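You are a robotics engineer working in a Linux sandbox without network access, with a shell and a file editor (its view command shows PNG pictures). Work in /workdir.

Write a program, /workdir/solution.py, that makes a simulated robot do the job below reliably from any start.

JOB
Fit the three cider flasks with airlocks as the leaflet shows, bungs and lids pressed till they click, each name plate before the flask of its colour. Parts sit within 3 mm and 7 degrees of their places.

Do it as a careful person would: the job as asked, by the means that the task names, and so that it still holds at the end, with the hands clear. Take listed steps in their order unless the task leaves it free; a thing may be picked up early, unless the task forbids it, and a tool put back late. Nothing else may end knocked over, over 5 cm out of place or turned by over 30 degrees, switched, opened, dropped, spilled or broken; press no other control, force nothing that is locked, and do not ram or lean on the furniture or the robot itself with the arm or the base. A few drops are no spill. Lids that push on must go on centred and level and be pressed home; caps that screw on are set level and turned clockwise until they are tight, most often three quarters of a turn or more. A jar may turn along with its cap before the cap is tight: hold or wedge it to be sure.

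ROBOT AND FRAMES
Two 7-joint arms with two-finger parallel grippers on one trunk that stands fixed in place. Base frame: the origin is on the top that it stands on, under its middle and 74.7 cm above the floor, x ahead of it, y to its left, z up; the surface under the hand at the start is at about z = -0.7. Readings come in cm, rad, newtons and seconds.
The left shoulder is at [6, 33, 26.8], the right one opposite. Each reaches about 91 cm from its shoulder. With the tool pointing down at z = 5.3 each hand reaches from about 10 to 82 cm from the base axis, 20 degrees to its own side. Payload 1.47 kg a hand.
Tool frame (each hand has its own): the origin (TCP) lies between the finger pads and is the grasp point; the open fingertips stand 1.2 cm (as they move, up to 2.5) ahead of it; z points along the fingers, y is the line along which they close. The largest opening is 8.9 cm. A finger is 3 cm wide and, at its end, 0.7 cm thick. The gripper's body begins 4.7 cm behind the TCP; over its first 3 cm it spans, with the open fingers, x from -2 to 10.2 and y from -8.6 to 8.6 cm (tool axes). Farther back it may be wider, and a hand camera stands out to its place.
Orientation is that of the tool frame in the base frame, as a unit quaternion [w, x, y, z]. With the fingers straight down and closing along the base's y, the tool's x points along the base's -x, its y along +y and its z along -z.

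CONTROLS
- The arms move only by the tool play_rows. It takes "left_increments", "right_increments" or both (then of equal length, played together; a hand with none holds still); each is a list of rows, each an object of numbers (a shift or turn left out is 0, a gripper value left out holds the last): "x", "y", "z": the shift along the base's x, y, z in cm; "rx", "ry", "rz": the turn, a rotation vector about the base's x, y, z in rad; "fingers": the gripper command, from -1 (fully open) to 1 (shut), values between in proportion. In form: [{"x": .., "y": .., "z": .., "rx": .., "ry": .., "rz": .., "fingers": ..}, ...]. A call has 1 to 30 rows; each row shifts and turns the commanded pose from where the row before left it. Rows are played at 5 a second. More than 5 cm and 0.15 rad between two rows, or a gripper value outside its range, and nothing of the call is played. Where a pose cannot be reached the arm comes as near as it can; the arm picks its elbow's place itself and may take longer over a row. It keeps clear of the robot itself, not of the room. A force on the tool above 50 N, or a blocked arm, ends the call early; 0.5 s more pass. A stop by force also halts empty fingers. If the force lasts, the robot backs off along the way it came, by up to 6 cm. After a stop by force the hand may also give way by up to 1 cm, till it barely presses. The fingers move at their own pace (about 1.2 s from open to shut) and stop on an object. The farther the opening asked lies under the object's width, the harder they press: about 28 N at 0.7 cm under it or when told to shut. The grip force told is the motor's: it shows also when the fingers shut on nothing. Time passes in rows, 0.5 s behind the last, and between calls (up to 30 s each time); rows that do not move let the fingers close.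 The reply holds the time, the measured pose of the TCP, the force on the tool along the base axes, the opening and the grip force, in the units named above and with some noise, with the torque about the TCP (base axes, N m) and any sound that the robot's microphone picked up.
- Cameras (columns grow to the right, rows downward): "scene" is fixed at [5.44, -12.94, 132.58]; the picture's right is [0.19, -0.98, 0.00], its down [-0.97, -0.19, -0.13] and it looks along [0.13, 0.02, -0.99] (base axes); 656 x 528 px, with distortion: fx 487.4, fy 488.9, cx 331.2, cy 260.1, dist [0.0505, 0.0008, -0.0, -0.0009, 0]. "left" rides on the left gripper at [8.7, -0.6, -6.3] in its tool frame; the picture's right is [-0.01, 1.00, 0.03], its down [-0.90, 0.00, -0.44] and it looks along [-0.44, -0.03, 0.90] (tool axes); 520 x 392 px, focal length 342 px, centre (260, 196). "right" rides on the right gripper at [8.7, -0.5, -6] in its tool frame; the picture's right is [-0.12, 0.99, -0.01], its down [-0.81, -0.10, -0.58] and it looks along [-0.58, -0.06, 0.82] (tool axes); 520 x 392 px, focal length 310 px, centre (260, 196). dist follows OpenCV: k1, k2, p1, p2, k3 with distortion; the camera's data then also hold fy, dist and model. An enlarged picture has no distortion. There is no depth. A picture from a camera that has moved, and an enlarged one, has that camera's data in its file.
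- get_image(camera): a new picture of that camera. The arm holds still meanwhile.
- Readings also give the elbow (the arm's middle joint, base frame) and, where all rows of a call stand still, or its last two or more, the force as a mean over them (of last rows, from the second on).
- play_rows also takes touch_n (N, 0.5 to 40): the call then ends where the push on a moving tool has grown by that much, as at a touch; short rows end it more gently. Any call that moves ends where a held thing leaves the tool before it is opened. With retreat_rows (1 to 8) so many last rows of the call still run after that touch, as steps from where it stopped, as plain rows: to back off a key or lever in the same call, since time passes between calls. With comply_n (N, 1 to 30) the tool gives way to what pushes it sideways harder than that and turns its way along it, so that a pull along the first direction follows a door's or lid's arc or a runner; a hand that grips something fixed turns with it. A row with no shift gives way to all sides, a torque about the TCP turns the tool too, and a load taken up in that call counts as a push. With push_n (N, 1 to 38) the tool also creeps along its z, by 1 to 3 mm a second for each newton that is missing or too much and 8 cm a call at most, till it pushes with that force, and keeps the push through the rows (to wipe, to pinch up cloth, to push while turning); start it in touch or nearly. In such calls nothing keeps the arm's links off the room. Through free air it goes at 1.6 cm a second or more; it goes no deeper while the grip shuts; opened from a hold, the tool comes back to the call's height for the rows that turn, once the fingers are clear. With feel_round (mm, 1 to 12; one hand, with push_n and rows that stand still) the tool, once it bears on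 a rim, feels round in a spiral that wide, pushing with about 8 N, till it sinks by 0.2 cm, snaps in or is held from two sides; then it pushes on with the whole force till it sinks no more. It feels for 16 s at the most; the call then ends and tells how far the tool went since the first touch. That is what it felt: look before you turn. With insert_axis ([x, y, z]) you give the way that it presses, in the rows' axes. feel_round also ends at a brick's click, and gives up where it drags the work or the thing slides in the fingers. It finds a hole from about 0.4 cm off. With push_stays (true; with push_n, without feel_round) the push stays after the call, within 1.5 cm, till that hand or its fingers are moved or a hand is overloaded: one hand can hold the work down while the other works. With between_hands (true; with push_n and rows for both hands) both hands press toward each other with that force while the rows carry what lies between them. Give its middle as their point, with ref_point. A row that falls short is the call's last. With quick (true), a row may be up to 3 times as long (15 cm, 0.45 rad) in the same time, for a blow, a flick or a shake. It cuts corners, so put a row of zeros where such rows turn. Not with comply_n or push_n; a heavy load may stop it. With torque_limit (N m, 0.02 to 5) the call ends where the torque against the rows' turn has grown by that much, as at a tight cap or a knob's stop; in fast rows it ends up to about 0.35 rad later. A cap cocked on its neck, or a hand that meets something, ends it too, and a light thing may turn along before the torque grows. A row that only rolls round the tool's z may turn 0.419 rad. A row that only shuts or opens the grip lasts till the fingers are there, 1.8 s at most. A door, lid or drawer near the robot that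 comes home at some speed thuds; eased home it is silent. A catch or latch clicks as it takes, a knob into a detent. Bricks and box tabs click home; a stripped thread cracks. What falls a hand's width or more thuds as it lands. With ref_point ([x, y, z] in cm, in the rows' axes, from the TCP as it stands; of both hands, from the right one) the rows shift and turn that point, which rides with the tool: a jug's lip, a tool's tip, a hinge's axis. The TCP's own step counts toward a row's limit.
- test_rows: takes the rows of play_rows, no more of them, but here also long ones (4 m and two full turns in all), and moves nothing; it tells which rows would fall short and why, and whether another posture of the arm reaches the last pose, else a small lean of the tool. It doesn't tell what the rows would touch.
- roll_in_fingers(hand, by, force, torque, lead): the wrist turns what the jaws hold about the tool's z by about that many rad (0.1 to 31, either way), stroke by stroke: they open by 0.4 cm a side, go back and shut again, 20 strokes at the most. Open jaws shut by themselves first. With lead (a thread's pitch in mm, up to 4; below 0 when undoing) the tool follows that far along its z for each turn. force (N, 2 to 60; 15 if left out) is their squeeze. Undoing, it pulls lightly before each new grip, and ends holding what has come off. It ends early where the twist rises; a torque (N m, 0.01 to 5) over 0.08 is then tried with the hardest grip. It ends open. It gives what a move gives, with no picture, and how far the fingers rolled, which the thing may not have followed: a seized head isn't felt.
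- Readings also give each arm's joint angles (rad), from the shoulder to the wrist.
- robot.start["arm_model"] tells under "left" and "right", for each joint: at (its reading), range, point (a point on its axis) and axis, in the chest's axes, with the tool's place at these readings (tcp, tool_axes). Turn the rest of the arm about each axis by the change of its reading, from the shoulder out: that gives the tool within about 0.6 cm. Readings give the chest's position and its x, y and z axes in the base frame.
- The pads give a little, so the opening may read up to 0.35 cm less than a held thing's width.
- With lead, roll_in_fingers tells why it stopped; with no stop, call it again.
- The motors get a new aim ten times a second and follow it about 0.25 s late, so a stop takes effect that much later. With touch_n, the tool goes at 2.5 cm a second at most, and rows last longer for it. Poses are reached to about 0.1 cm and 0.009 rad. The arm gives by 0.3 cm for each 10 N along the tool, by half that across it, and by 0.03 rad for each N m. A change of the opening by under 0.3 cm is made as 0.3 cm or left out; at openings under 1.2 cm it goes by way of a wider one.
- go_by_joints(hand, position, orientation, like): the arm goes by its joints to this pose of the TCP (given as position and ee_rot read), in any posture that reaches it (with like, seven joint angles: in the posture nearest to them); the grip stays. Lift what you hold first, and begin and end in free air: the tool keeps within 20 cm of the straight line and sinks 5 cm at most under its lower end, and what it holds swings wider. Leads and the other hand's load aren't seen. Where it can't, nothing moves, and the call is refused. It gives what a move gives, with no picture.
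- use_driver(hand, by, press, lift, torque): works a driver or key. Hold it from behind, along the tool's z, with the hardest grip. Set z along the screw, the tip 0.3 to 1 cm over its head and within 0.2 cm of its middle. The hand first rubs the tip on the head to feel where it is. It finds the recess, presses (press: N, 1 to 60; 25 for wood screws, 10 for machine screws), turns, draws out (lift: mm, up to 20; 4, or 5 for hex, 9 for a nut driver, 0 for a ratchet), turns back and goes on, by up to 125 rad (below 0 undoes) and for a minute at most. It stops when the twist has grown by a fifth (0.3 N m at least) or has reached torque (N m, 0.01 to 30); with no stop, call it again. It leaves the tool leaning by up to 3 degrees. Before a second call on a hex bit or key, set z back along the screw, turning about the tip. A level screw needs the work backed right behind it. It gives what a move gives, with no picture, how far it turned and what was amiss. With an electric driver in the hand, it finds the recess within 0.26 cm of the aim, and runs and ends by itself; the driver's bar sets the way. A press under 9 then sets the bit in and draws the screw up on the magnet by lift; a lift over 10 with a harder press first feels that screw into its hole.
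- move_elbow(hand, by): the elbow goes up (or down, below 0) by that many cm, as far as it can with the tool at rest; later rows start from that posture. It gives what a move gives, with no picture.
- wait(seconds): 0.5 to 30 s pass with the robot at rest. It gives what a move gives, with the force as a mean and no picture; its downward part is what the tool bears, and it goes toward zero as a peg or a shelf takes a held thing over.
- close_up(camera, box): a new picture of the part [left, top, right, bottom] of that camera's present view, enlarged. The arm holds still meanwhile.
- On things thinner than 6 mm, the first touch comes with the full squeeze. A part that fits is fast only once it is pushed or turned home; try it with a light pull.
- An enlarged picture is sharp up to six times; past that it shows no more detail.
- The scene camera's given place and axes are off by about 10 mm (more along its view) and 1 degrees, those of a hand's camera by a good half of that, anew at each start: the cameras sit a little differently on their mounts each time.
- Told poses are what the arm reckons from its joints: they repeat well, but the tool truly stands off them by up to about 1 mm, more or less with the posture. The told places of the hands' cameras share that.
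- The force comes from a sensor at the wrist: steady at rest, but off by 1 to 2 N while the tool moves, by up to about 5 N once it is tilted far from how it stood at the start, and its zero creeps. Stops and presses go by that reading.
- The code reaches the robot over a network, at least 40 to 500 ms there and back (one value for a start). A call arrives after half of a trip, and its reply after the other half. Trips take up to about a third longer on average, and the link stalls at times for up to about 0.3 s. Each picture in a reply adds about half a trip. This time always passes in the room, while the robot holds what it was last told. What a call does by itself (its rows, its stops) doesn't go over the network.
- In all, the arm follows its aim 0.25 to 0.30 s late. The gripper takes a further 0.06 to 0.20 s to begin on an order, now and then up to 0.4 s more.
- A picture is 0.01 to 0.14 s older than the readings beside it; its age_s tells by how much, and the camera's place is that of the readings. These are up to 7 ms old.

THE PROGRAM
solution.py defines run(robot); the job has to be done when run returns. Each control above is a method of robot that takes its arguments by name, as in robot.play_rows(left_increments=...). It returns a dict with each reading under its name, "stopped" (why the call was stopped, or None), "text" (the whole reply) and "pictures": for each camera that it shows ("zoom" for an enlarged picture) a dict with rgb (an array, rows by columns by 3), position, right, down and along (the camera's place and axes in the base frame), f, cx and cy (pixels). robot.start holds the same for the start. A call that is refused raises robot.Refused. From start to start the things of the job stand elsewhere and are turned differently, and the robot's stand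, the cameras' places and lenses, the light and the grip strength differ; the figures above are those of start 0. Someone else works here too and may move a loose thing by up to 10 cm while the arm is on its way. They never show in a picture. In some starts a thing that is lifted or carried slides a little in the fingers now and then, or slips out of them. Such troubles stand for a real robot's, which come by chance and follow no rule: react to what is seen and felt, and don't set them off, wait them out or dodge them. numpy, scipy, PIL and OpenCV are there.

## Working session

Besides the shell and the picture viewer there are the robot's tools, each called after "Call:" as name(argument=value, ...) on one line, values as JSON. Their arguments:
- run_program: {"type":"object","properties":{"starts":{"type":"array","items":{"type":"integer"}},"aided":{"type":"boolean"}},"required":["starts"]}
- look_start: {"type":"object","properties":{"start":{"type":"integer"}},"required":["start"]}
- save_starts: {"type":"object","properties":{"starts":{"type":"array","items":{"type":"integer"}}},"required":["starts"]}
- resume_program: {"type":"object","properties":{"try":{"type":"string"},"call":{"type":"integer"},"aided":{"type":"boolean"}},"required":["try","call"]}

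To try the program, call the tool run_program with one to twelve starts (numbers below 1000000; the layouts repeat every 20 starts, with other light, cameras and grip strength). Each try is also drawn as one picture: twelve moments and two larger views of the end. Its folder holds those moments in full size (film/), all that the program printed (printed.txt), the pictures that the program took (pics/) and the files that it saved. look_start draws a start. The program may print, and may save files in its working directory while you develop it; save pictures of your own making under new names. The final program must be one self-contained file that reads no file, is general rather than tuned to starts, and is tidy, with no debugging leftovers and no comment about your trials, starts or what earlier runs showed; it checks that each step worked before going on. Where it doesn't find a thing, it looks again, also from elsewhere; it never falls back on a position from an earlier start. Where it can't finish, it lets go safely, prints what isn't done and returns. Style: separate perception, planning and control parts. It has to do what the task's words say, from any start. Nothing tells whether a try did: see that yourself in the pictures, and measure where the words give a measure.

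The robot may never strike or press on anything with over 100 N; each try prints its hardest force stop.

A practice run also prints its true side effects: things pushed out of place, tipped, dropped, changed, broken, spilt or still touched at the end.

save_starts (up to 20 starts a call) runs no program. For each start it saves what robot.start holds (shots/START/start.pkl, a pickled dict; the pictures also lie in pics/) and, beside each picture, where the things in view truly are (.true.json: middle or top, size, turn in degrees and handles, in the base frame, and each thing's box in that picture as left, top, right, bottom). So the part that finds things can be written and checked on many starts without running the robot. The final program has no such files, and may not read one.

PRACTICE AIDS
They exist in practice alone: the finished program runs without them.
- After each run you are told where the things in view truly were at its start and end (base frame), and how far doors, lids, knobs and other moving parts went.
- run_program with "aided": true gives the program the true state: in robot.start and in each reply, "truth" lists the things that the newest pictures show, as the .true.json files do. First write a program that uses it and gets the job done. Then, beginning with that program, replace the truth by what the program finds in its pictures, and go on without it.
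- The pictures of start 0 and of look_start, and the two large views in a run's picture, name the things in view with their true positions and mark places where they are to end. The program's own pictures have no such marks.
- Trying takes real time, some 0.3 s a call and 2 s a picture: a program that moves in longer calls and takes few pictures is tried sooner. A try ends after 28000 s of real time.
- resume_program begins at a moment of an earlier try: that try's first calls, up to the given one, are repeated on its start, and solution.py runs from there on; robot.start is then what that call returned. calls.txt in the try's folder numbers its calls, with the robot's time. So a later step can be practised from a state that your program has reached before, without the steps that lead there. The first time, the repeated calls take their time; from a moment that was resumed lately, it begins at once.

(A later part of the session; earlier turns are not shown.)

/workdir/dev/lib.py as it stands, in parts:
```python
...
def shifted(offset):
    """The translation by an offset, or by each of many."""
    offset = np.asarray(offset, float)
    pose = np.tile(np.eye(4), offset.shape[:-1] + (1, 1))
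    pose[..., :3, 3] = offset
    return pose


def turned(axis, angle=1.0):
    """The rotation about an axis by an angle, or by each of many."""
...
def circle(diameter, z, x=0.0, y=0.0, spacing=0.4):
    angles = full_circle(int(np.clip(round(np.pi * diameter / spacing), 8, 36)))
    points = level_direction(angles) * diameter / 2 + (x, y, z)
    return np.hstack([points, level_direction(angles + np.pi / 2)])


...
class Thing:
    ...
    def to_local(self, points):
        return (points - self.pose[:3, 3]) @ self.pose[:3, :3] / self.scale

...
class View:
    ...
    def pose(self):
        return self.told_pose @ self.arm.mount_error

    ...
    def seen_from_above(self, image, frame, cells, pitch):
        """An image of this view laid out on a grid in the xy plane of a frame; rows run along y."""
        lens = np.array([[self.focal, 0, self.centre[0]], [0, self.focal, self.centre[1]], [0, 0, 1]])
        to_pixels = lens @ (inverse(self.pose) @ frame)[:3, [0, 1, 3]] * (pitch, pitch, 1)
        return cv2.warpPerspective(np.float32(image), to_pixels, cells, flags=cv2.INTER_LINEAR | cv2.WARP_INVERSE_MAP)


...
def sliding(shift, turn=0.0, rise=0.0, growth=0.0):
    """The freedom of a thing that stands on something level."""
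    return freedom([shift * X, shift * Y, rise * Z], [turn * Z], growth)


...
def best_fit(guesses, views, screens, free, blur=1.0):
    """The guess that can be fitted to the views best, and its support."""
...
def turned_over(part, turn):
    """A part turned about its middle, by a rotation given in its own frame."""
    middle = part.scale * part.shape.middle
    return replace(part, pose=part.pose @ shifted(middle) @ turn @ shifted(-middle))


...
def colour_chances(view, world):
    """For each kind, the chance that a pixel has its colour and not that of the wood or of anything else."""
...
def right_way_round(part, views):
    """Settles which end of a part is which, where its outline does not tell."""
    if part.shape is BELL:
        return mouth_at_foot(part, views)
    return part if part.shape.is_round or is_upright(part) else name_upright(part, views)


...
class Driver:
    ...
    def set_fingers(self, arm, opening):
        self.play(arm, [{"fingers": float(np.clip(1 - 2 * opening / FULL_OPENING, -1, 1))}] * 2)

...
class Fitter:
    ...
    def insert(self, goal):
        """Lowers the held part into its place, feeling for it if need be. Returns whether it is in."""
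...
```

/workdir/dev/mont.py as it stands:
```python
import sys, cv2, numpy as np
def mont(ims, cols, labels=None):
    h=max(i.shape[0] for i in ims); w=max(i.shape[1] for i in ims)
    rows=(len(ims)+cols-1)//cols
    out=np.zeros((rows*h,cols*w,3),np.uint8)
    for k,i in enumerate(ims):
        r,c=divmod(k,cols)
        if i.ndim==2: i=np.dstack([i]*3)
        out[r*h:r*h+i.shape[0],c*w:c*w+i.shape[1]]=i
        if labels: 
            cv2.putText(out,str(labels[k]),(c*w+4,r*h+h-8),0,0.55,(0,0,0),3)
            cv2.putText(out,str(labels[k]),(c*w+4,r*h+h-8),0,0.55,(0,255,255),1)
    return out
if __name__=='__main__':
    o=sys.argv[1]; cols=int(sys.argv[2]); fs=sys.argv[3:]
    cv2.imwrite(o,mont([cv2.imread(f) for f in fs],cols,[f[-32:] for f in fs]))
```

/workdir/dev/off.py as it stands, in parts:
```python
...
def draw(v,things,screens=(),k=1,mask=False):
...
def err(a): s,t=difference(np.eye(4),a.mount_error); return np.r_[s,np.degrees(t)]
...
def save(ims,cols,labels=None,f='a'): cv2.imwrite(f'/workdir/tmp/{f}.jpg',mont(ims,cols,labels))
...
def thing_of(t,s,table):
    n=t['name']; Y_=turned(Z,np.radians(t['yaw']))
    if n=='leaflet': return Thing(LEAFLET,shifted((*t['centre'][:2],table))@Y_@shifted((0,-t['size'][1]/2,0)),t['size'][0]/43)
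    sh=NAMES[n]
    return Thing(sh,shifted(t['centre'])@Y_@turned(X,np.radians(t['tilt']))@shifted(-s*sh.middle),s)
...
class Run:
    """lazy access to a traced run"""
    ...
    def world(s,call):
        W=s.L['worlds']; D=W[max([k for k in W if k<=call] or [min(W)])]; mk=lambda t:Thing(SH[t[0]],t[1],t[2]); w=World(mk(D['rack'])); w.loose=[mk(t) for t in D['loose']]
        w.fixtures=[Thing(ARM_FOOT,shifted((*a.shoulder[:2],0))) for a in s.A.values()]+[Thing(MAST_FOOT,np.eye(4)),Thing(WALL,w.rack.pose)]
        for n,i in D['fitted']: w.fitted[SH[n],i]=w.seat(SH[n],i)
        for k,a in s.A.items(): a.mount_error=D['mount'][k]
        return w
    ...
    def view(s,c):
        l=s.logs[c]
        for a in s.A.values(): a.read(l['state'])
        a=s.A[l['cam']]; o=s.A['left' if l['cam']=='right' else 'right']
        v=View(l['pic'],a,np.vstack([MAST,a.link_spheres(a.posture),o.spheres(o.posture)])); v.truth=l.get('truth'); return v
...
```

```bash
cd /workdir; cat > dev/tr.sh <<'E'
#!/bin/bash
# dev/tr.sh RUN [from-call] [to-call]: compact trace
grep -v "joints off\|take_stock views.*doubt \[\] *$\|set_fingers.* 0.[012] *$\|insert True\|# heard.*snap" /workdir/runs/$1*/printed.txt | awk -v a=${2:-0} -v b=${3:-99999} '{ if ($1 ~ /^[0-9]+$/) c=$1; if (c>=a && c<=b) print }' | sed 's/ q\[.*//; s/ losses.*//; s/  */ /g; s/\[(.*array.*//; s/ clicks / c/; s/share /s/; s/like /l/; s/next_transfer ====//; s/ name plate//g; s/\[ /[/g; s/ \]/]/g; s/ side.*\]//; s/; the commanded.*//' | cut -c1-170
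E
dev/tr.sh 023_start103 22 560
```

```text
 23 47 look_at [25.98 -33.13 7.91] 
 23 47 calibrate [25.98 -32.87 -0.07] 0.959 0.72 
 23 47 match_plates [red yellow green] 
 23 47 take_stock views 10 missing [] doubt [] (30s)
 28 92 sink 6.0 -> -0.00 c0 
 30 97 calibrate [25.98 -32.87 -0.08] 0.959 0.72 
 30 97 ==== right yellow@[17.25 -69.91 2.73]/0 w0.8 tilt 38->38 seat True
 35 108 follow_up yellow@[17.49 -69.45 2.73]/0 err[-0.01 0.15 0.03]/0 s0.80 l0.71
 37 112 follow_up yellow@[17.54 -69.3 2.73]/0 err[0.04 0.3 0.03]/0 s0.59 l0.38
 40 118 set_fingers -0.43 -> 0.76 27.6 
 48 135 sink 4.0 -> 0.05 c0 
 51 140 set_fingers -0.43 -> 0.76 27.4 
 52 140 find_standing moved [0.48 -0.01 0.] err[-0.04 -0.45 0.06]/0 
 52 140 rack_offset [0.04 -0.18 0.] 
 55 146 sink 4.0 -> 1.02 c0 
 56 148 sink 8.0 -> 1.02 c0 
 56 148 insert False c0 
 60 155 sink 4.0 -> 0.06 c0 
 63 160 set_fingers -0.43 -> 0.76 28.0 
 64 160 find_standing moved [0.37 0.05 0.] err[-0.06 -0.55 0.06]/0 
 64 160 rack_offset [0.03 -0.17 -0.] 
 67 165 sink 4.0 -> 1.04 c0 
 68 167 sink 8.0 -> 1.04 c0 
 68 167 insert False c0 
 72 174 sink 4.0 -> 0.03 c0 
 75 179 set_fingers -0.43 -> 0.76 28.0 
 76 179 find_standing moved [0.28 0.04 0.] err[-0.06 -0.46 0.06]/0 
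 76 179 rack_offset [0.05 -0.14 0.] 
 80 186 sink 4.0 -> 0.94 c0 
 81 187 sink 8.0 -> 0.98 c0 
 81 187 insert False c0 
 85 195 sink 4.0 -> -0.03 c0 
 88 199 set_fingers -0.43 -> 0.76 27.3 
 89 199 find_standing moved [0.29 -0.03 0.] err[-0.04 -0.56 0.06]/0 
 89 199 rack_offset [0.04 -0.17 0.] 
 93 206 sink 4.0 -> 1.03 c0 
 94 208 sink 8.0 -> 1.03 c0 
 94 208 insert False c0 
Setback: the yellow does not go into its place.
 102 225 find_held moved [-0.54 0.01 -0.92] 20.7deg err[0.16 0.36 1.12]/0 
 104 227 find_held moved [-0.01 -0.17 -0.01] 0.1deg err[0.15 -0.03 1.16]/20 
 106 230 sink 4.0 -> 1.71 c0 
 107 232 sink 4.0 -> 1.71 c0 
 108 233 sink 4.0 -> 1.71 c0 
 112 240 ==== right yellow@[17.49 -69.45 2.73]/0 w0.8 tilt 38->38 seat True
 116 247 follow_up yellow@[17.36 -69.18 2.73]/0 err[-0.04 -0.08 -0.47]/15 s0.70 l0.48
 118 252 follow_up yellow@[17.41 -68.9 2.73]/0 err[0.01 0.2 -0.47]/15 s0.62 l0.30
 121 258 set_fingers -0.43 -> 0.76 28.0 
 129 276 sink 4.0 -> 0.01 c0 
 132 281 set_fingers -0.43 -> 0.76 27.2 
 133 281 find_standing moved [1.1 -0.01 0.] err[-0.1 -0.57 0.06]/0 
 133 281 rack_offset [0.04 -0.21 -0.] 
 136 287 sink 4.0 -> 1.00 c0 
 137 288 sink 8.0 -> 1.00 c0 
 137 288 insert False c0 
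 141 296 sink 4.0 -> -0.01 c0 
 144 300 set_fingers -0.43 -> 0.76 28.2 
 145 300 find_standing moved [1.01 -0.01 0.] err[-0.09 -0.48 0.06]/0 
 145 300 rack_offset [0.04 -0.17 0.] 
 148 307 sink 4.0 -> 1.02 c0 
 149 308 sink 8.0 -> 1.04 c0 
 149 308 insert False c0 
 153 316 sink 4.0 -> -0.02 c0 
 156 320 set_fingers -0.43 -> 0.76 28.7 
 157 320 find_standing moved [0.89 -0.02 0.] err[-0.09 -0.45 0.06]/0 
 157 320 rack_offset [0.04 -0.12 0.] 
 161 328 sink 4.0 -> 1.05 c0 
 162 329 sink 8.0 -> 0.94 c0 
 162 329 insert False c0 
 166 337 sink 4.0 -> -0.05 c0 
 169 342 set_fingers -0.43 -> 0.76 27.8 
 170 342 find_standing moved [0.89 -0.01 0.] err[-0.08 -0.55 0.06]/0 
 170 342 rack_offset [0.06 -0.19 0.] 
 174 349 sink 4.0 -> 1.02 c0 
 175 350 sink 8.0 -> 1.03 c0 
 175 350 insert False c0 
Setback: the yellow does not go into its place.
 183 369 find_held moved [0.05 -0. 0.04] 0.1deg err[0.11 0.5 -0.01]/1 
 185 371 find_held moved [0.51 0. -0.51] 18.4deg err[-0.12 -0.21 0.06]/0 
 187 373 find_held moved [0.58 -0.12 -0.28] 0.1deg err[-0.14 -0.7 -0.35]/18 
 189 377 sink 4.0 -> 1.09 c0 
 190 378 sink 4.0 -> 1.08 c0 
 191 380 sink 4.0 -> 1.04 c0 
 195 387 ==== right yellow@[17.36 -69.18 2.73]/0 w0.8 tilt 38->38 seat True
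 199 397 follow_up yellow@[17.42 -69.13 2.73]/0 err[-0.18 -0.63 -0.57]/20 s0.84 l0.57
 201 401 follow_up yellow@[17.42 -69.05 2.73]/0 err[-0.18 -0.55 -0.57]/20 s1.00 l0.53
 204 407 set_fingers -0.43 -> 0.76 27.7 
 212 428 sink 4.0 -> -0.01 c0 
 215 433 set_fingers -0.43 -> 0.76 27.7 
 216 433 find_standing moved [-1.24 0.02 0.] err[-0.01 0.1 0.06]/0 
 216 433 rack_offset [0.05 0.06 -0.] 
 219 440 sink 4.0 -> -0.00 c0 
 220 442 sink 8 -> 0.00 c0 
 224 446 rack_offset [0.04 0.04 0.] 
 224 446 find_seated [0.03 0.03 0.]/0 err[-0.05 -0.02 0.01]/0 
 225 450 ==== right red@[15.13 -76.68 2.73]/0 w0.8 tilt 38->38 seat True
 230 464 follow_up red@[15.16 -76.57 2.73]/0 err[0.06 0.13 0.03]/0 s0.81 l0.53
 232 468 follow_up red@[15.18 -76.42 2.73]/0 err[0.08 0.28 0.03]/0 s0.84 l0.54
 235 474 set_fingers -0.43 -> 0.76 28.1 
 243 493 sink 4.0 -> 0.06 c0 
 246 499 set_fingers -0.43 -> 0.76 27.2 
 247 499 find_standing moved [0.51 -0.02 0.] err[-0.12 -0.53 0.06]/0 
 247 499 rack_offset [0.03 -0.2 0.] 
 250 504 sink 4.0 -> 1.02 c0 
 251 506 sink 8.0 -> 1.02 c0 
 251 506 insert False c0 
 255 513 sink 4.0 -> 0.06 c0 
 258 518 set_fingers -0.43 -> 0.76 28.3 
 259 518 find_standing moved [0.42 0. 0.] err[-0.09 -0.55 0.06]/0 
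 259 518 rack_offset [0.02 -0.16 0.] 
 262 524 sink 4.0 -> 1.05 c0 
 263 525 sink 8.0 -> 1.05 c0 
 263 525 insert False c0 
 267 533 sink 4.0 -> -0.06 c0 
 270 538 set_fingers -0.43 -> 0.76 27.6 
 271 538 find_standing moved [0.39 -0.02 0.] err[-0.01 -0.52 0.06]/0 
 271 538 rack_offset [0.06 -0.15 -0.] 
 275 545 sink 4.0 -> 0.88 c0 
 276 547 sink 8.0 -> -0.02 c0 
 277 548 sink 8 -> 0.00 c0 
 281 552 rack_offset [0.08 -0.14 0.] 
 281 552 find_seated [0.03 -0.03 0.]/0 err[-0.03 -0.03 0.01]/0 
 282 556 ==== right green@[19.6 -62.26 2.73]/0 w0.8 tilt 52->53 seat True
 287 569 follow_up green@[19.36 -62.45 2.73]/0 err[-0.04 -0.15 0.03]/0 s0.84 l0.66
 289 574 follow_up green@[19.4 -62.36 2.73]/0 err[-0. -0.06 0.03]/0 s1.00 l0.57
 292 579 set_fingers -0.43 -> 0.76 28.0 
 299 594 sink 4.0 -> 0.01 c0 
 302 599 set_fingers -0.43 -> 0.76 27.7 
 303 599 find_standing moved [-0.09 -0.04 -0.] err[-0.03 -0.01 0.06]/0 
 303 599 rack_offset [-0.04 -0.08 0.] 
 306 606 sink 4.0 -> 0.00 c0 
 307 607 sink 8 -> 0.00 c0 
 311 612 rack_offset [0. -0.1 -0.] 
 311 612 find_seated [-0.03 -0.07 0.]/0 err[-0.04 0.05 0.01]/0 
 312 615 ==== left bung@[44.77 -36.31 1.37]/0 w3.9 tilt 30->30 seat True
 319 632 follow_up bung@[44.72 -36.29 1.37]/0 err[-0.08 0.01 0.07]/0 s1.00 l0.52
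 321 637 follow_up bung@[44.78 -36.31 1.37]/0 err[-0.02 -0.01 0.07]/0 s1.00 l0.53
 324 643 set_fingers 2.38 -> 3.44 26.4 
 331 653 find_held moved [0.02 0.01 0.03] 0.1deg err[-0.05 0.09 0.05]/0 
 331 653 rack_offset [-0.02 0.08 0.07] 
 333 659 sink 4.0 -> 0.02 c0 
 334 662 sink 28.0 -> -0.38 c1 
 338 669 ==== right bung@[46.08 -45.17 1.37]/0 w3.9 tilt 0->0 seat True
 344 683 follow_up bung@[46.04 -45.16 1.37]/0 err[-0.06 0.04 0.07]/0 s1.00 l0.46
 346 689 follow_up bung@[46.08 -45.17 1.37]/0 err[-0.02 0.03 0.07]/0 s1.00 l0.52
 349 695 set_fingers 2.38 -> 3.44 27.7 
 356 706 find_held moved [0.01 0.01 0.01] 0.3deg err[-0.13 -0.08 -0.01]/0 
 356 706 rack_offset [-0.02 -0.03 -0.01] 
 358 710 sink 4.0 -> 0.76 c1 
 359 713 sink 8.0 -> 0.12 c1 
 360 715 sink 28.0 -> -0.52 c2 
 364 722 ==== right bung@[34.22 -68.32 1.37]/0 w3.9 tilt 0->0 seat True
 368 730 follow_up bung@[34.28 -68.3 1.37]/0 err[-0.02 0.1 0.07]/0 s1.00 l0.54
 370 734 follow_up bung@[34.28 -68.3 1.37]/0 err[7.98 0.6 0.07]/0 s1.00 l0.00
Setback: the bung does not lie as it was seen.
 374 741 look_at [34.28 -68.3 1.92] 
 376 745 look_at [34.28 -68.3 1.92] 
 376 745 take_stock views 2 missing [] doubt [bung@[36.61 -36.87 1.73]/65] (2s)
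 376 745 ==== right bung@[26.19 -68.79 1.37]/0 w3.9 tilt 0->0 seat True
 380 754 follow_up bung@[26.23 -68.79 1.37]/0 err[-0.07 0.11 0.07]/0 s1.00 l0.49
 382 759 follow_up bung@[26.27 -68.86 1.37]/0 err[-0.03 0.04 0.07]/0 s1.00 l0.56
 385 764 set_fingers 2.38 -> 3.48 28.2 
 392 774 find_held moved [-0.01 0.01 -0.01] 0.4deg err[-0.01 0.09 0.03]/0 
 392 774 rack_offset [0.06 0.01 0.05] 
 394 780 sink 4.0 -> 0.61 c2 
 395 781 sink 8.0 -> 0.58 c2 
 # stop 396 stopped in row 10 (right hand): it sank and bears again, or is held from two sides
 397 791 sink 28.0 -> -0.17 c2 
 402 801 sink 40 -> -0.05 c3 
 402 801 press_home None c3 
 406 807 ==== right cup@[37.06 3.62 1.94]/90 w4.0 tilt 45->45 seat True
 411 818 follow_up cup@[37.13 3.61 1.94]/90 err[-0.07 0.01 0.14]/90 s0.61 l0.68
 413 823 follow_up cup@[37.21 3.6 1.94]/90 err[0.01 -0. 0.14]/90 s0.97 l0.58
 416 830 set_fingers 3.18 -> 3.80 16.7 
 425 844 find_held moved [-0. 0. -0.] 0.1deg err[0.04 0.05 -0.07]/0 
 425 844 rack_offset [-0.01 0.1 0.03] 
 427 850 sink 4.0 -> -0.10 c3 
 428 852 sink 12 -> 0.01 c3 
 432 856 rack_offset [0.03 0.1 0.1] 
 432 856 find_seated [-0.01 -0.04 -0.]/0 err[-0.01 -0.07 -0.]/0 
 433 858 ==== right cup@[9.25 4.89 3.68]/0 w4.0 tilt 15->15 seat True
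 437 867 follow_up cup@[9.34 4.74 3.68]/0 err[-0.06 -0.16 0.08]/0 s1.00 l0.69
 439 871 follow_up cup@[9.31 4.72 3.68]/0 err[-0.09 -0.18 0.08]/0 s1.00 l0.63
 442 878 set_fingers 3.18 -> 3.88 25.2 
 449 888 find_held moved [-0. 0.01 -0.] 0.3deg err[-0.13 -0.08 0.12]/0 
 449 888 rack_offset [-0.02 -0.01 0.1] 
 451 895 sink 4.0 -> -0.02 c3 
 452 896 sink 12 -> 0.00 c3 
 456 901 rack_offset [-0.07 -0.04 0.14] 
 456 901 find_seated [0.04 0.03 -0.]/0 err[-0.03 0.04 -0.]/0 
 457 903 ==== right cup@[42.42 -27.48 3.68]/0 w4.0 tilt 0->0 seat True
 461 909 follow_up cup@[42.35 -27.58 3.68]/0 err[-0.15 0.02 0.08]/0 s1.00 l0.75
 463 913 follow_up cup@[42.33 -27.61 3.68]/0 err[-0.17 -0.01 0.08]/0 s1.00 l0.74
 466 920 set_fingers 3.18 -> 3.88 25.8 
 473 931 find_held moved [-0.01 0.03 -0.01] 0.1deg err[-0.22 0.06 0.08]/0 
 473 931 rack_offset [-0.08 0. 0.06] 
 475 938 sink 4.0 -> 0.38 c3 
 476 940 sink 8.0 -> 0.01 c3 
 477 941 sink 12 -> 0.00 c3 
 481 946 rack_offset [-0.05 0.04 0.13] 
 481 946 find_seated [0.04 -0.03 -0.]/0 err[-0.08 0. -0.]/0 
 482 948 ==== right bell@[18.54 9.04 1.64]/0 w2.4 tilt 15->15 seat True
 487 961 follow_up bell@[19.28 8.79 1.64]/0 err[-0.02 -0.11 0.04]/0 s1.00 l0.63
 489 966 follow_up bell@[19.28 8.75 1.64]/0 err[-0.02 -0.15 0.04]/0 s1.00 l0.61
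 492 971 set_fingers 1.67 -> 2.40 21.7 
 499 982 find_held moved [-0.02 0.02 -0.02] 0.3deg err[-0.1 -0.03 0.05]/1 
 499 982 rack_offset [-0.06 0. 0.17] 
 506 993 rack_offset [-0.03 -0. 0.17] 
 506 993 find_seated [-0.03 0.11 0.]/0 err[-0.13 -0.02 -0.02]/0 
 507 995 ==== right bell@[46.38 4.63 1.64]/0 w2.4 tilt 0->0 seat True
 511 1003 follow_up bell@[46.36 4.51 1.64]/0 err[-0.14 -0.09 0.04]/0 s1.00 l0.59
 513 1008 follow_up bell@[46.33 4.47 1.64]/0 err[-0.17 -0.13 0.04]/0 s1.00 l0.60
 516 1014 set_fingers 1.67 -> 2.32 21.7 
 523 1024 find_held moved [-0. 0.02 -0.] 0.2deg err[-0.17 -0.05 0.]/1 
 523 1024 rack_offset [-0.09 -0.01 0.1] 
 530 1035 rack_offset [-0.06 -0.02 0.09] 
 530 1035 find_seated [-0.13 0.05 0.]/0 err[-0.1 -0.05 -0.02]/0 
 531 1036 ==== right bell@[46.51 -15.09 1.64]/0 w2.4 tilt 0->0 seat True
 535 1045 follow_up bell@[46.51 -15.12 1.64]/0 err[-0.09 -0.02 0.04]/0 s1.00 l0.57
 537 1050 follow_up bell@[46.48 -15.12 1.64]/0 err[-0.12 -0.02 0.04]/0 s1.00 l0.60
 540 1056 set_fingers 1.67 -> 2.32 21.4 
 547 1066 find_held moved [-0.01 0.01 -0.01] 0.3deg err[-0.12 0.06 0.02]/0 
 547 1066 rack_offset [-0.05 0.01 0.1] 
 554 1076 rack_offset [-0.05 -0.01 0.13] 
 554 1076 find_seated [0.06 0.04 -0.]/0 err[-0.07 0.07 -0.02]/0 
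 555 1078 ==== left lid@[50.02 12.51 1.05]/0 w4.1 tilt 15->15 seat True
```

```bash
cd /workdir; dev/tr.sh 023_start115 22 330 | grep -v "rack_offset\|set_fingers"; cat > tmp/t.py <<'E'
import sys; sys.path.insert(0,'/workdir/dev')
from off import *
R=Run('023_start103'); ims=[]; cs=(37,52,133,247,216,303)
for c in cs:
    w=R.world(c); v=R.view(c); T=[thing_of(t,w.rack.scale,w.table) for t in v.truth if 'plate' in t['name']]
    im=draw(v,T+[w.rack],T+[v.fingers],k=2); ims.append(im[300:,380:700])
save(ims,6,cs); print([err(a) for a in R.A.values()])
E
python tmp/t.py
```

```text
 22 40 look_at [31.85 -27.18 8.53] 
 22 40 calibrate [32.33 -27.05 -0.36] 1.047 0.74 
 22 40 match_plates [red yellow green] 
 22 40 take_stock views 10 missing [] doubt [cup@[61.44 -5.44 3.72]/164 lid@[38.07 -8.1 2.07]/107 lid@[23.74 -8.26 2.07]/107 lid@[42. -44.53 0.87]/0] (36s)
 27 85 sink 6.0 -> 0.18 c0 
 29 89 calibrate [32.3 -27.02 -0.18] 1.042 0.73 
 29 89 ==== right yellow@[21.23 -53.4 2.83]/0 w0.8 tilt 38->38 seat True
 33 99 follow_up yellow@[21.25 -53.27 2.83]/0 err[0.05 -0.07 0.03]/0 s0.56 l0.58
 35 104 follow_up yellow@[21.25 -53.27 2.83]/0 err[0.05 -0.07 0.03]/0 s0.57 l0.16
Setback: the yellow does not lie as it was seen.
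 39 110 look_at [21.25 -53.27 1.82] 
 41 115 look_at [21.25 -53.27 1.82] 
 41 115 ==== right yellow@[21.26 -53.19 2.82]/0 w0.8 tilt 38->38 seat True
 46 128 follow_up yellow@[21.26 -53.15 2.82]/0 err[0.06 0.05 0.02]/0 s0.90 l0.71
 48 133 follow_up yellow@[21.26 -53.11 2.82]/0 err[0.06 0.09 0.02]/0 s0.76 l0.65
 60 156 sink 4.0 -> 0.49 c0 
 64 160 find_standing moved [0.08 0.03 0.] err[-0.06 -0.02 0.09]/0 
 67 167 sink 4.0 -> 0.00 c0 
 68 168 sink 8 -> 0.00 c0 
 72 172 find_seated [-0.02 0.01 0.]/0 err[0.05 0.02 0.04]/0 
 73 175 ==== right red@[17.14 -46.2 2.82]/0 w0.8 tilt 38->38 seat True
 78 190 follow_up red@[17.14 -46.15 2.82]/0 err[0.04 -0.05 0.02]/0 s0.90 l0.59
 80 194 follow_up red@[17.11 -46.07 2.82]/0 err[0.01 0.03 0.02]/0 s1.00 l0.59
 # refused go_by_joints it found no way there; nothing moved
 # refused go_by_joints it found no way there; nothing moved
 95 226 sink 4.0 -> 0.43 c0 
 99 230 find_standing moved [0.14 -0.06 0.] err[-0.04 0.09 0.09]/0 
 102 235 sink 4.0 -> 1.01 c0 
 103 237 sink 8.0 -> 0.02 c0 
 104 239 sink 8 -> 0.00 c0 
 108 243 find_seated [-0.02 0.03 0.]/0 err[-0.01 0.06 0.04]/0 
 109 247 ==== right green@[25.34 -60.12 2.83]/0 w0.8 tilt 38->38 seat True
 115 264 follow_up green@[25.48 -60.38 2.83]/0 err[0.18 -0.18 0.03]/0 s0.69 l0.43
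 117 269 follow_up green@[25.32 -60.2 2.83]/0 err[0.02 0. 0.03]/0 s0.88 l0.38
 127 288 sink 4.0 -> 0.04 c0 
 131 293 find_standing moved [0.49 0.01 -0.] err[-0.02 0.26 0.1]/0 
 134 298 sink 4.0 -> 1.16 c0 
 135 299 sink 8.0 -> 1.16 c0 
 135 299 insert False c0 
 139 307 sink 4.0 -> -0.02 c0 
 143 312 find_standing moved [0.42 0.01 -0.] err[-0.01 0.3 0.1]/0 
 146 317 sink 4.0 -> 1.15 c0 
 147 318 sink 8.0 -> 1.15 c0 
 147 318 insert False c0 
 151 326 sink 4.0 -> -0.03 c0 
 155 330 find_standing moved [0.36 0.03 -0.] err[-0.03 0.33 0.1]/0 
 159 337 sink 4.0 -> 1.15 c0 
 160 338 sink 8.0 -> 1.15 c0 
 160 338 insert False c0 
 164 345 sink 4.0 -> -0.03 c0 
 168 350 find_standing moved [0.36 0.06 -0.] err[-0.05 0.33 0.1]/0 
 172 356 sink 4.0 -> 1.04 c0 
 173 358 sink 8.0 -> 1.01 c0 
 173 358 insert False c0 
Setback: the green does not go into its place.
 180 371 find_held moved [0.07 0.01 0.06] 0.1deg err[-0.09 0.21 -0.03]/0 
 182 373 find_held moved [-0. -0. -0.] 0.2deg err[-0.03 0.21 -0.02]/0 
 184 377 sink 4.0 -> 0.96 c0 
 185 378 sink 4.0 -> 0.96 c0 
 186 379 sink 4.0 -> 0.96 c0 
 190 386 ==== right green@[25.48 -60.38 2.83]/0 w0.8 tilt 38->38 seat True
 194 394 follow_up green@[25.41 -60.23 2.83]/0 err[0.01 -0.03 -0.47]/14 s0.89 l0.56
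 196 398 follow_up green@[25.33 -60.05 2.83]/0 err[-0.07 0.15 -0.47]/14 s0.87 l0.49
 207 421 sink 4.0 -> -0.05 c0 
 211 426 find_standing moved [0. 0. -0.] err[-0.05 0.28 0.1]/0 
 214 431 sink 4.0 -> 1.13 c0 
 215 432 sink 8.0 -> 1.13 c0 
 215 432 insert False c0 
 219 439 sink 4.0 -> -0.07 c0 
 223 444 find_standing moved [-0.07 0.06 0.] err[-0. 0.3 0.1]/0 
 226 449 sink 4.0 -> 1.14 c0 
 227 451 sink 8.0 -> 1.13 c0 
 227 451 insert False c0 
 231 458 sink 4.0 -> 0.04 c0 
 235 462 find_standing moved [-0.1 0.07 0.] err[-0.01 0.27 0.1]/0 
 239 469 sink 4.0 -> 1.14 c0 
 240 470 sink 8.0 -> 1.14 c0 
 240 470 insert False c0 
 244 477 sink 4.0 -> 0.02 c0 
 248 482 find_standing moved [-0.15 -0.02 0.] err[-0.01 0.33 0.1]/0 
 252 488 sink 4.0 -> 1.12 c0 
 253 490 sink 8.0 -> 1.12 c0 
 253 490 insert False c0 
Setback: the green does not go into its place.
 261 506 find_held moved [0.08 -0.01 0.07] 0.1deg err[-0.09 0.19 -0.09]/0 
 263 509 sink 4.0 -> 0.97 c0 
 264 510 sink 4.0 -> 0.97 c0 
 265 512 sink 4.0 -> 0.97 c0 
 269 518 ==== right green@[25.41 -60.23 2.83]/0 w0.8 tilt 38->38 seat True
 273 526 follow_up green@[25.4 -60.2 2.83]/0 err[0.1 0. -0.47]/14 s0.87 l0.55
 275 530 follow_up green@[25.12 -59.72 2.83]/0 err[-0.18 0.48 -0.47]/14 s0.76 l0.56
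 285 551 sink 4.0 -> -0.03 c0 
 289 555 find_standing moved [0.16 0.03 -0.] err[-0. 0.33 0.1]/0 
 292 560 sink 4.0 -> 1.14 c0 
 293 562 sink 8.0 -> 1.14 c0 
 293 562 insert False c0 
 297 569 sink 4.0 -> -0.02 c0 
 301 574 find_standing moved [0.14 0.03 -0.] err[0. 0.31 0.1]/0 
 304 579 sink 4.0 -> 1.13 c0 
 305 580 sink 8.0 -> 1.13 c0 
 305 580 insert False c0 
 309 588 sink 4.0 -> -0.05 c0 
 313 592 find_standing moved [0.04 -0. -0.] err[-0.05 0.31 0.1]/0 
 317 598 sink 4.0 -> 1.17 c0 
 318 600 sink 8.0 -> 1.17 c0 
 318 600 insert False c0 
 322 607 sink 4.0 -> 0.02 c0 
 326 612 find_standing moved [0.04 -0. -0.] err[-0.05 0.32 0.1]/0 
 330 618 sink 4.0 -> 0.98 c0 
[array([0.31, 0.07, 0.61, 0.12, 0.11, 0.25]), array([ 0.2 ,  0.27,  0.06, -0.23, -0.13,  1.01])]
```

View /workdir/tmp/a.jpg

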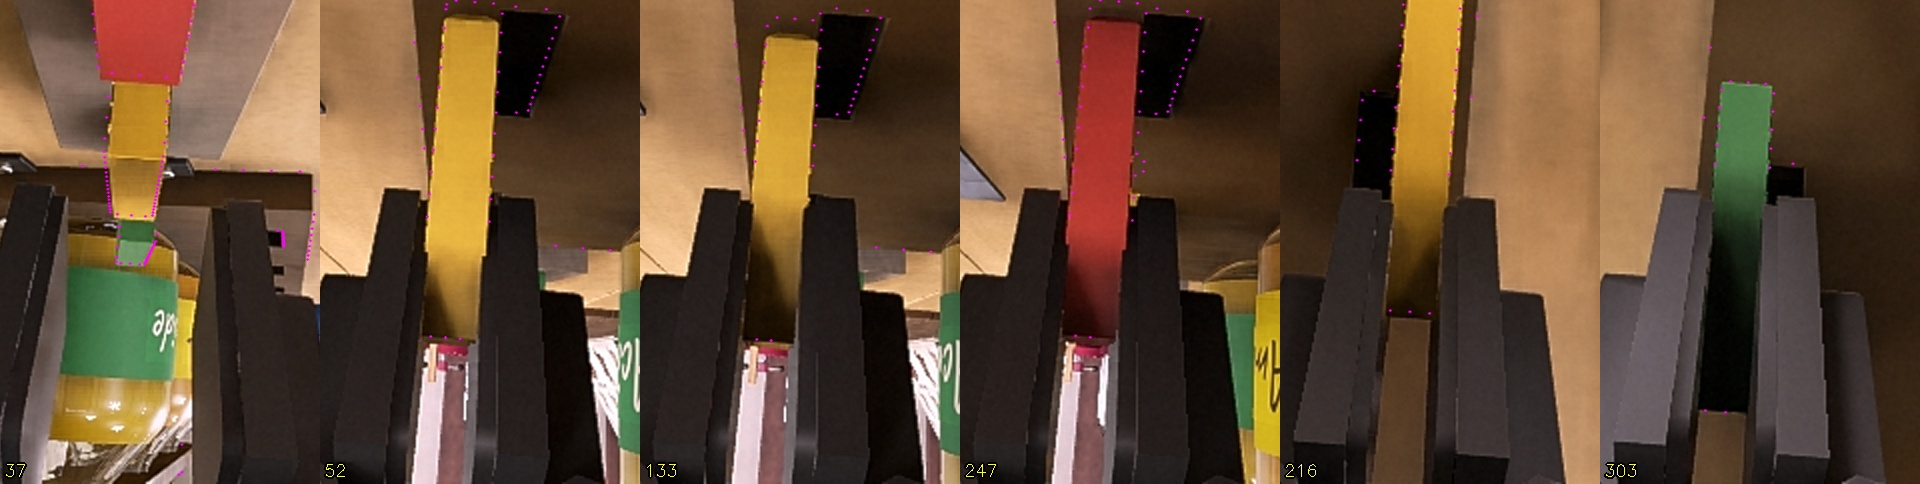

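```bash
cd /workdir; dev/tr.sh 023_start115 127 175 | grep rack_off; dev/tr.sh 023_start115 330 575 | grep -v "set_fingers\|follow_up\|rack_off" | cut -c1-100; cat > tmp/t.py <<'E'
import sys; sys.path.insert(0,'/workdir/dev')
from off import *
R=Run('022'); ims=[]; w=R.world(160); s=w.rack.scale
for c in (138,160,171):
    v=R.view(c); t=[t for t in v.truth if t['name']=='green name plate'][0]; p=thing_of(t,s,w.table); colour_chances(v,w)
    g=[turned_over(p,turned(Y,a)) for a in (0,np.pi)]; p,_=best_fit(g,[v],[],sliding(0.3,0.05)); p=right_way_round(p,[v])
    side=np.sign(p.to_local(v.eye)[1]); fr=p.pose@shifted((-3*s,side*0.415*s,5.3*s))@turned(X,-np.pi/2)
    im=v.seen_from_above(v.rgb,fr,(480,480),s/80)[...,::-1].astype(np.uint8).copy()
    for x in (-2.405,2.405):
        for z in (0,4.6): cv2.circle(im,(int((x+3)*80),int((5.3-z)*80)),2,(255,0,255),-1)
    ims.append(im)
save(ims,3)
E
python tmp/t.py
```

```text
 131 293 rack_offset [0.02 -0.28 0.] 
 143 312 rack_offset [0. -0.28 0.] 
 155 330 rack_offset [0. -0.25 0.] 
 168 350 rack_offset [-0. -0.22 0.] 
 330 618 sink 4.0 -> 0.98 c0 
 331 620 sink 8.0 -> -0.04 c0 
 332 622 sink 8 -> 0.02 c0 
 336 626 find_seated [0.03 -0.26 0.]/0 err[0.07 -0.09 0.04]/0 
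 337 629 ==== right bung@[44.31 5.51 1.41]/0 w4.2 tilt 0->0 seat True
 353 656 find_held moved [-0.37 0.03 0.43] 0.2deg err[-0.16 0.28 -0.37]/0 
 355 658 find_held moved [-0. 0. -0.] 0.1deg err[-0.18 0.28 -0.38]/0 
 357 663 sink 4.0 -> 0.79 c0 
 358 664 sink 8.0 -> 0.66 c0 
 # stop 359 stopped in row 10 (right hand): it sank and bears again, or is held from two sides
 360 670 sink 28.0 -> 0.00 c0 
 365 679 sink 40 -> 0.06 c1 
 365 679 press_home None c1 
 369 684 ==== right bung@[44.82 -16.01 1.41]/0 w4.2 tilt 0->0 seat True
 385 712 find_held moved [-0.18 0.04 0.22] 0.3deg err[-0.1 0.05 -0.22]/0 
 387 716 sink 4.0 -> 0.61 c1 
 388 718 sink 8.0 -> -0.01 c1 
 389 721 sink 28.0 -> -0.18 c2 
 393 726 ==== right bung@[60.05 -36.18 1.41]/0 w4.2 tilt 0->0 seat True
 409 753 find_held moved [0.07 0.04 0.07] 0.5deg err[0.03 -0.02 -0.04]/0 
 411 757 sink 4.0 -> 0.87 c2 
 412 759 sink 8.0 -> 0.17 c2 
 413 761 sink 28.0 -> -0.20 c2 
 418 771 sink 40 -> 0.06 c3 
 418 771 press_home None c3 
 422 776 ==== right cup@[35.59 19.75 3.92]/0 w4.3 tilt 0->0 seat True
 438 806 find_held moved [0.05 0.04 0.05] 0.3deg err[-0.01 0.05 -0.]/0 
 440 813 sink 4.0 -> -0.03 c3 
 441 814 sink 12 -> -0.01 c3 
 445 818 find_seated [-0.01 0.04 -0.]/0 err[-0.06 0.08 -0.]/0 
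 446 820 ==== right cup@[14.49 5.89 3.92]/0 w4.3 tilt 0->0 seat True
 462 848 find_held moved [0.04 0.02 0.05] 0.2deg err[-0.07 0.06 0.04]/1 
 464 854 sink 4.0 -> 0.07 c3 
 465 856 sink 12 -> -0.02 c3 
 469 860 find_seated [-0.06 0.11 -0.]/0 err[-0.08 0.08 -0.]/0 
 470 862 ==== right cup@[19.22 -10.08 3.92]/0 w4.3 tilt 0->0 seat True
 486 888 find_held moved [0.05 0.03 0.05] 0.4deg err[-0.01 0.08 0.04]/0 
 488 893 sink 4.0 -> 2.19 c3 
 489 896 sink 8.0 -> 0.13 c3 
 490 898 sink 12 -> -0.01 c3 
 494 902 find_seated [0.01 -0.01 -0.]/0 err[0.03 0.1 -0.]/0 
 495 904 ==== right bell@[35.9 9.03 1.7]/0 w2.6 tilt 0->0 seat True
 511 930 find_held moved [0.07 0.03 0.06] 0.1deg err[0.01 0.02 -0.05]/0 
 518 940 find_seated [-0.04 0.12 -0.]/0 err[0.01 0.06 -0.03]/0 
 519 942 ==== right bell@[52.41 -8.9 1.7]/0 w2.6 tilt 0->0 seat True
 535 969 find_held moved [0.05 0.03 0.04] 0.2deg err[-0.07 0.06 -0.05]/1 
 542 980 find_seated [-0.06 0.11 0.]/0 err[0.02 -0.02 -0.02]/0 
 543 982 ==== right bell@[40.65 -55.68 1.7]/0 w2.6 tilt 0->0 seat True
 559 1007 find_held moved [0.07 0.03 0.07] 0.1deg err[0. 0.07 0.]/0 
 566 1017 find_seated [-0.03 0.05 0.]/0 err[-0.02 0.16 -0.02]/0 
 567 1019 ==== right lid@[43.37 -3.17 1.06]/0 w4.5 tilt 15->15 seat True
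```

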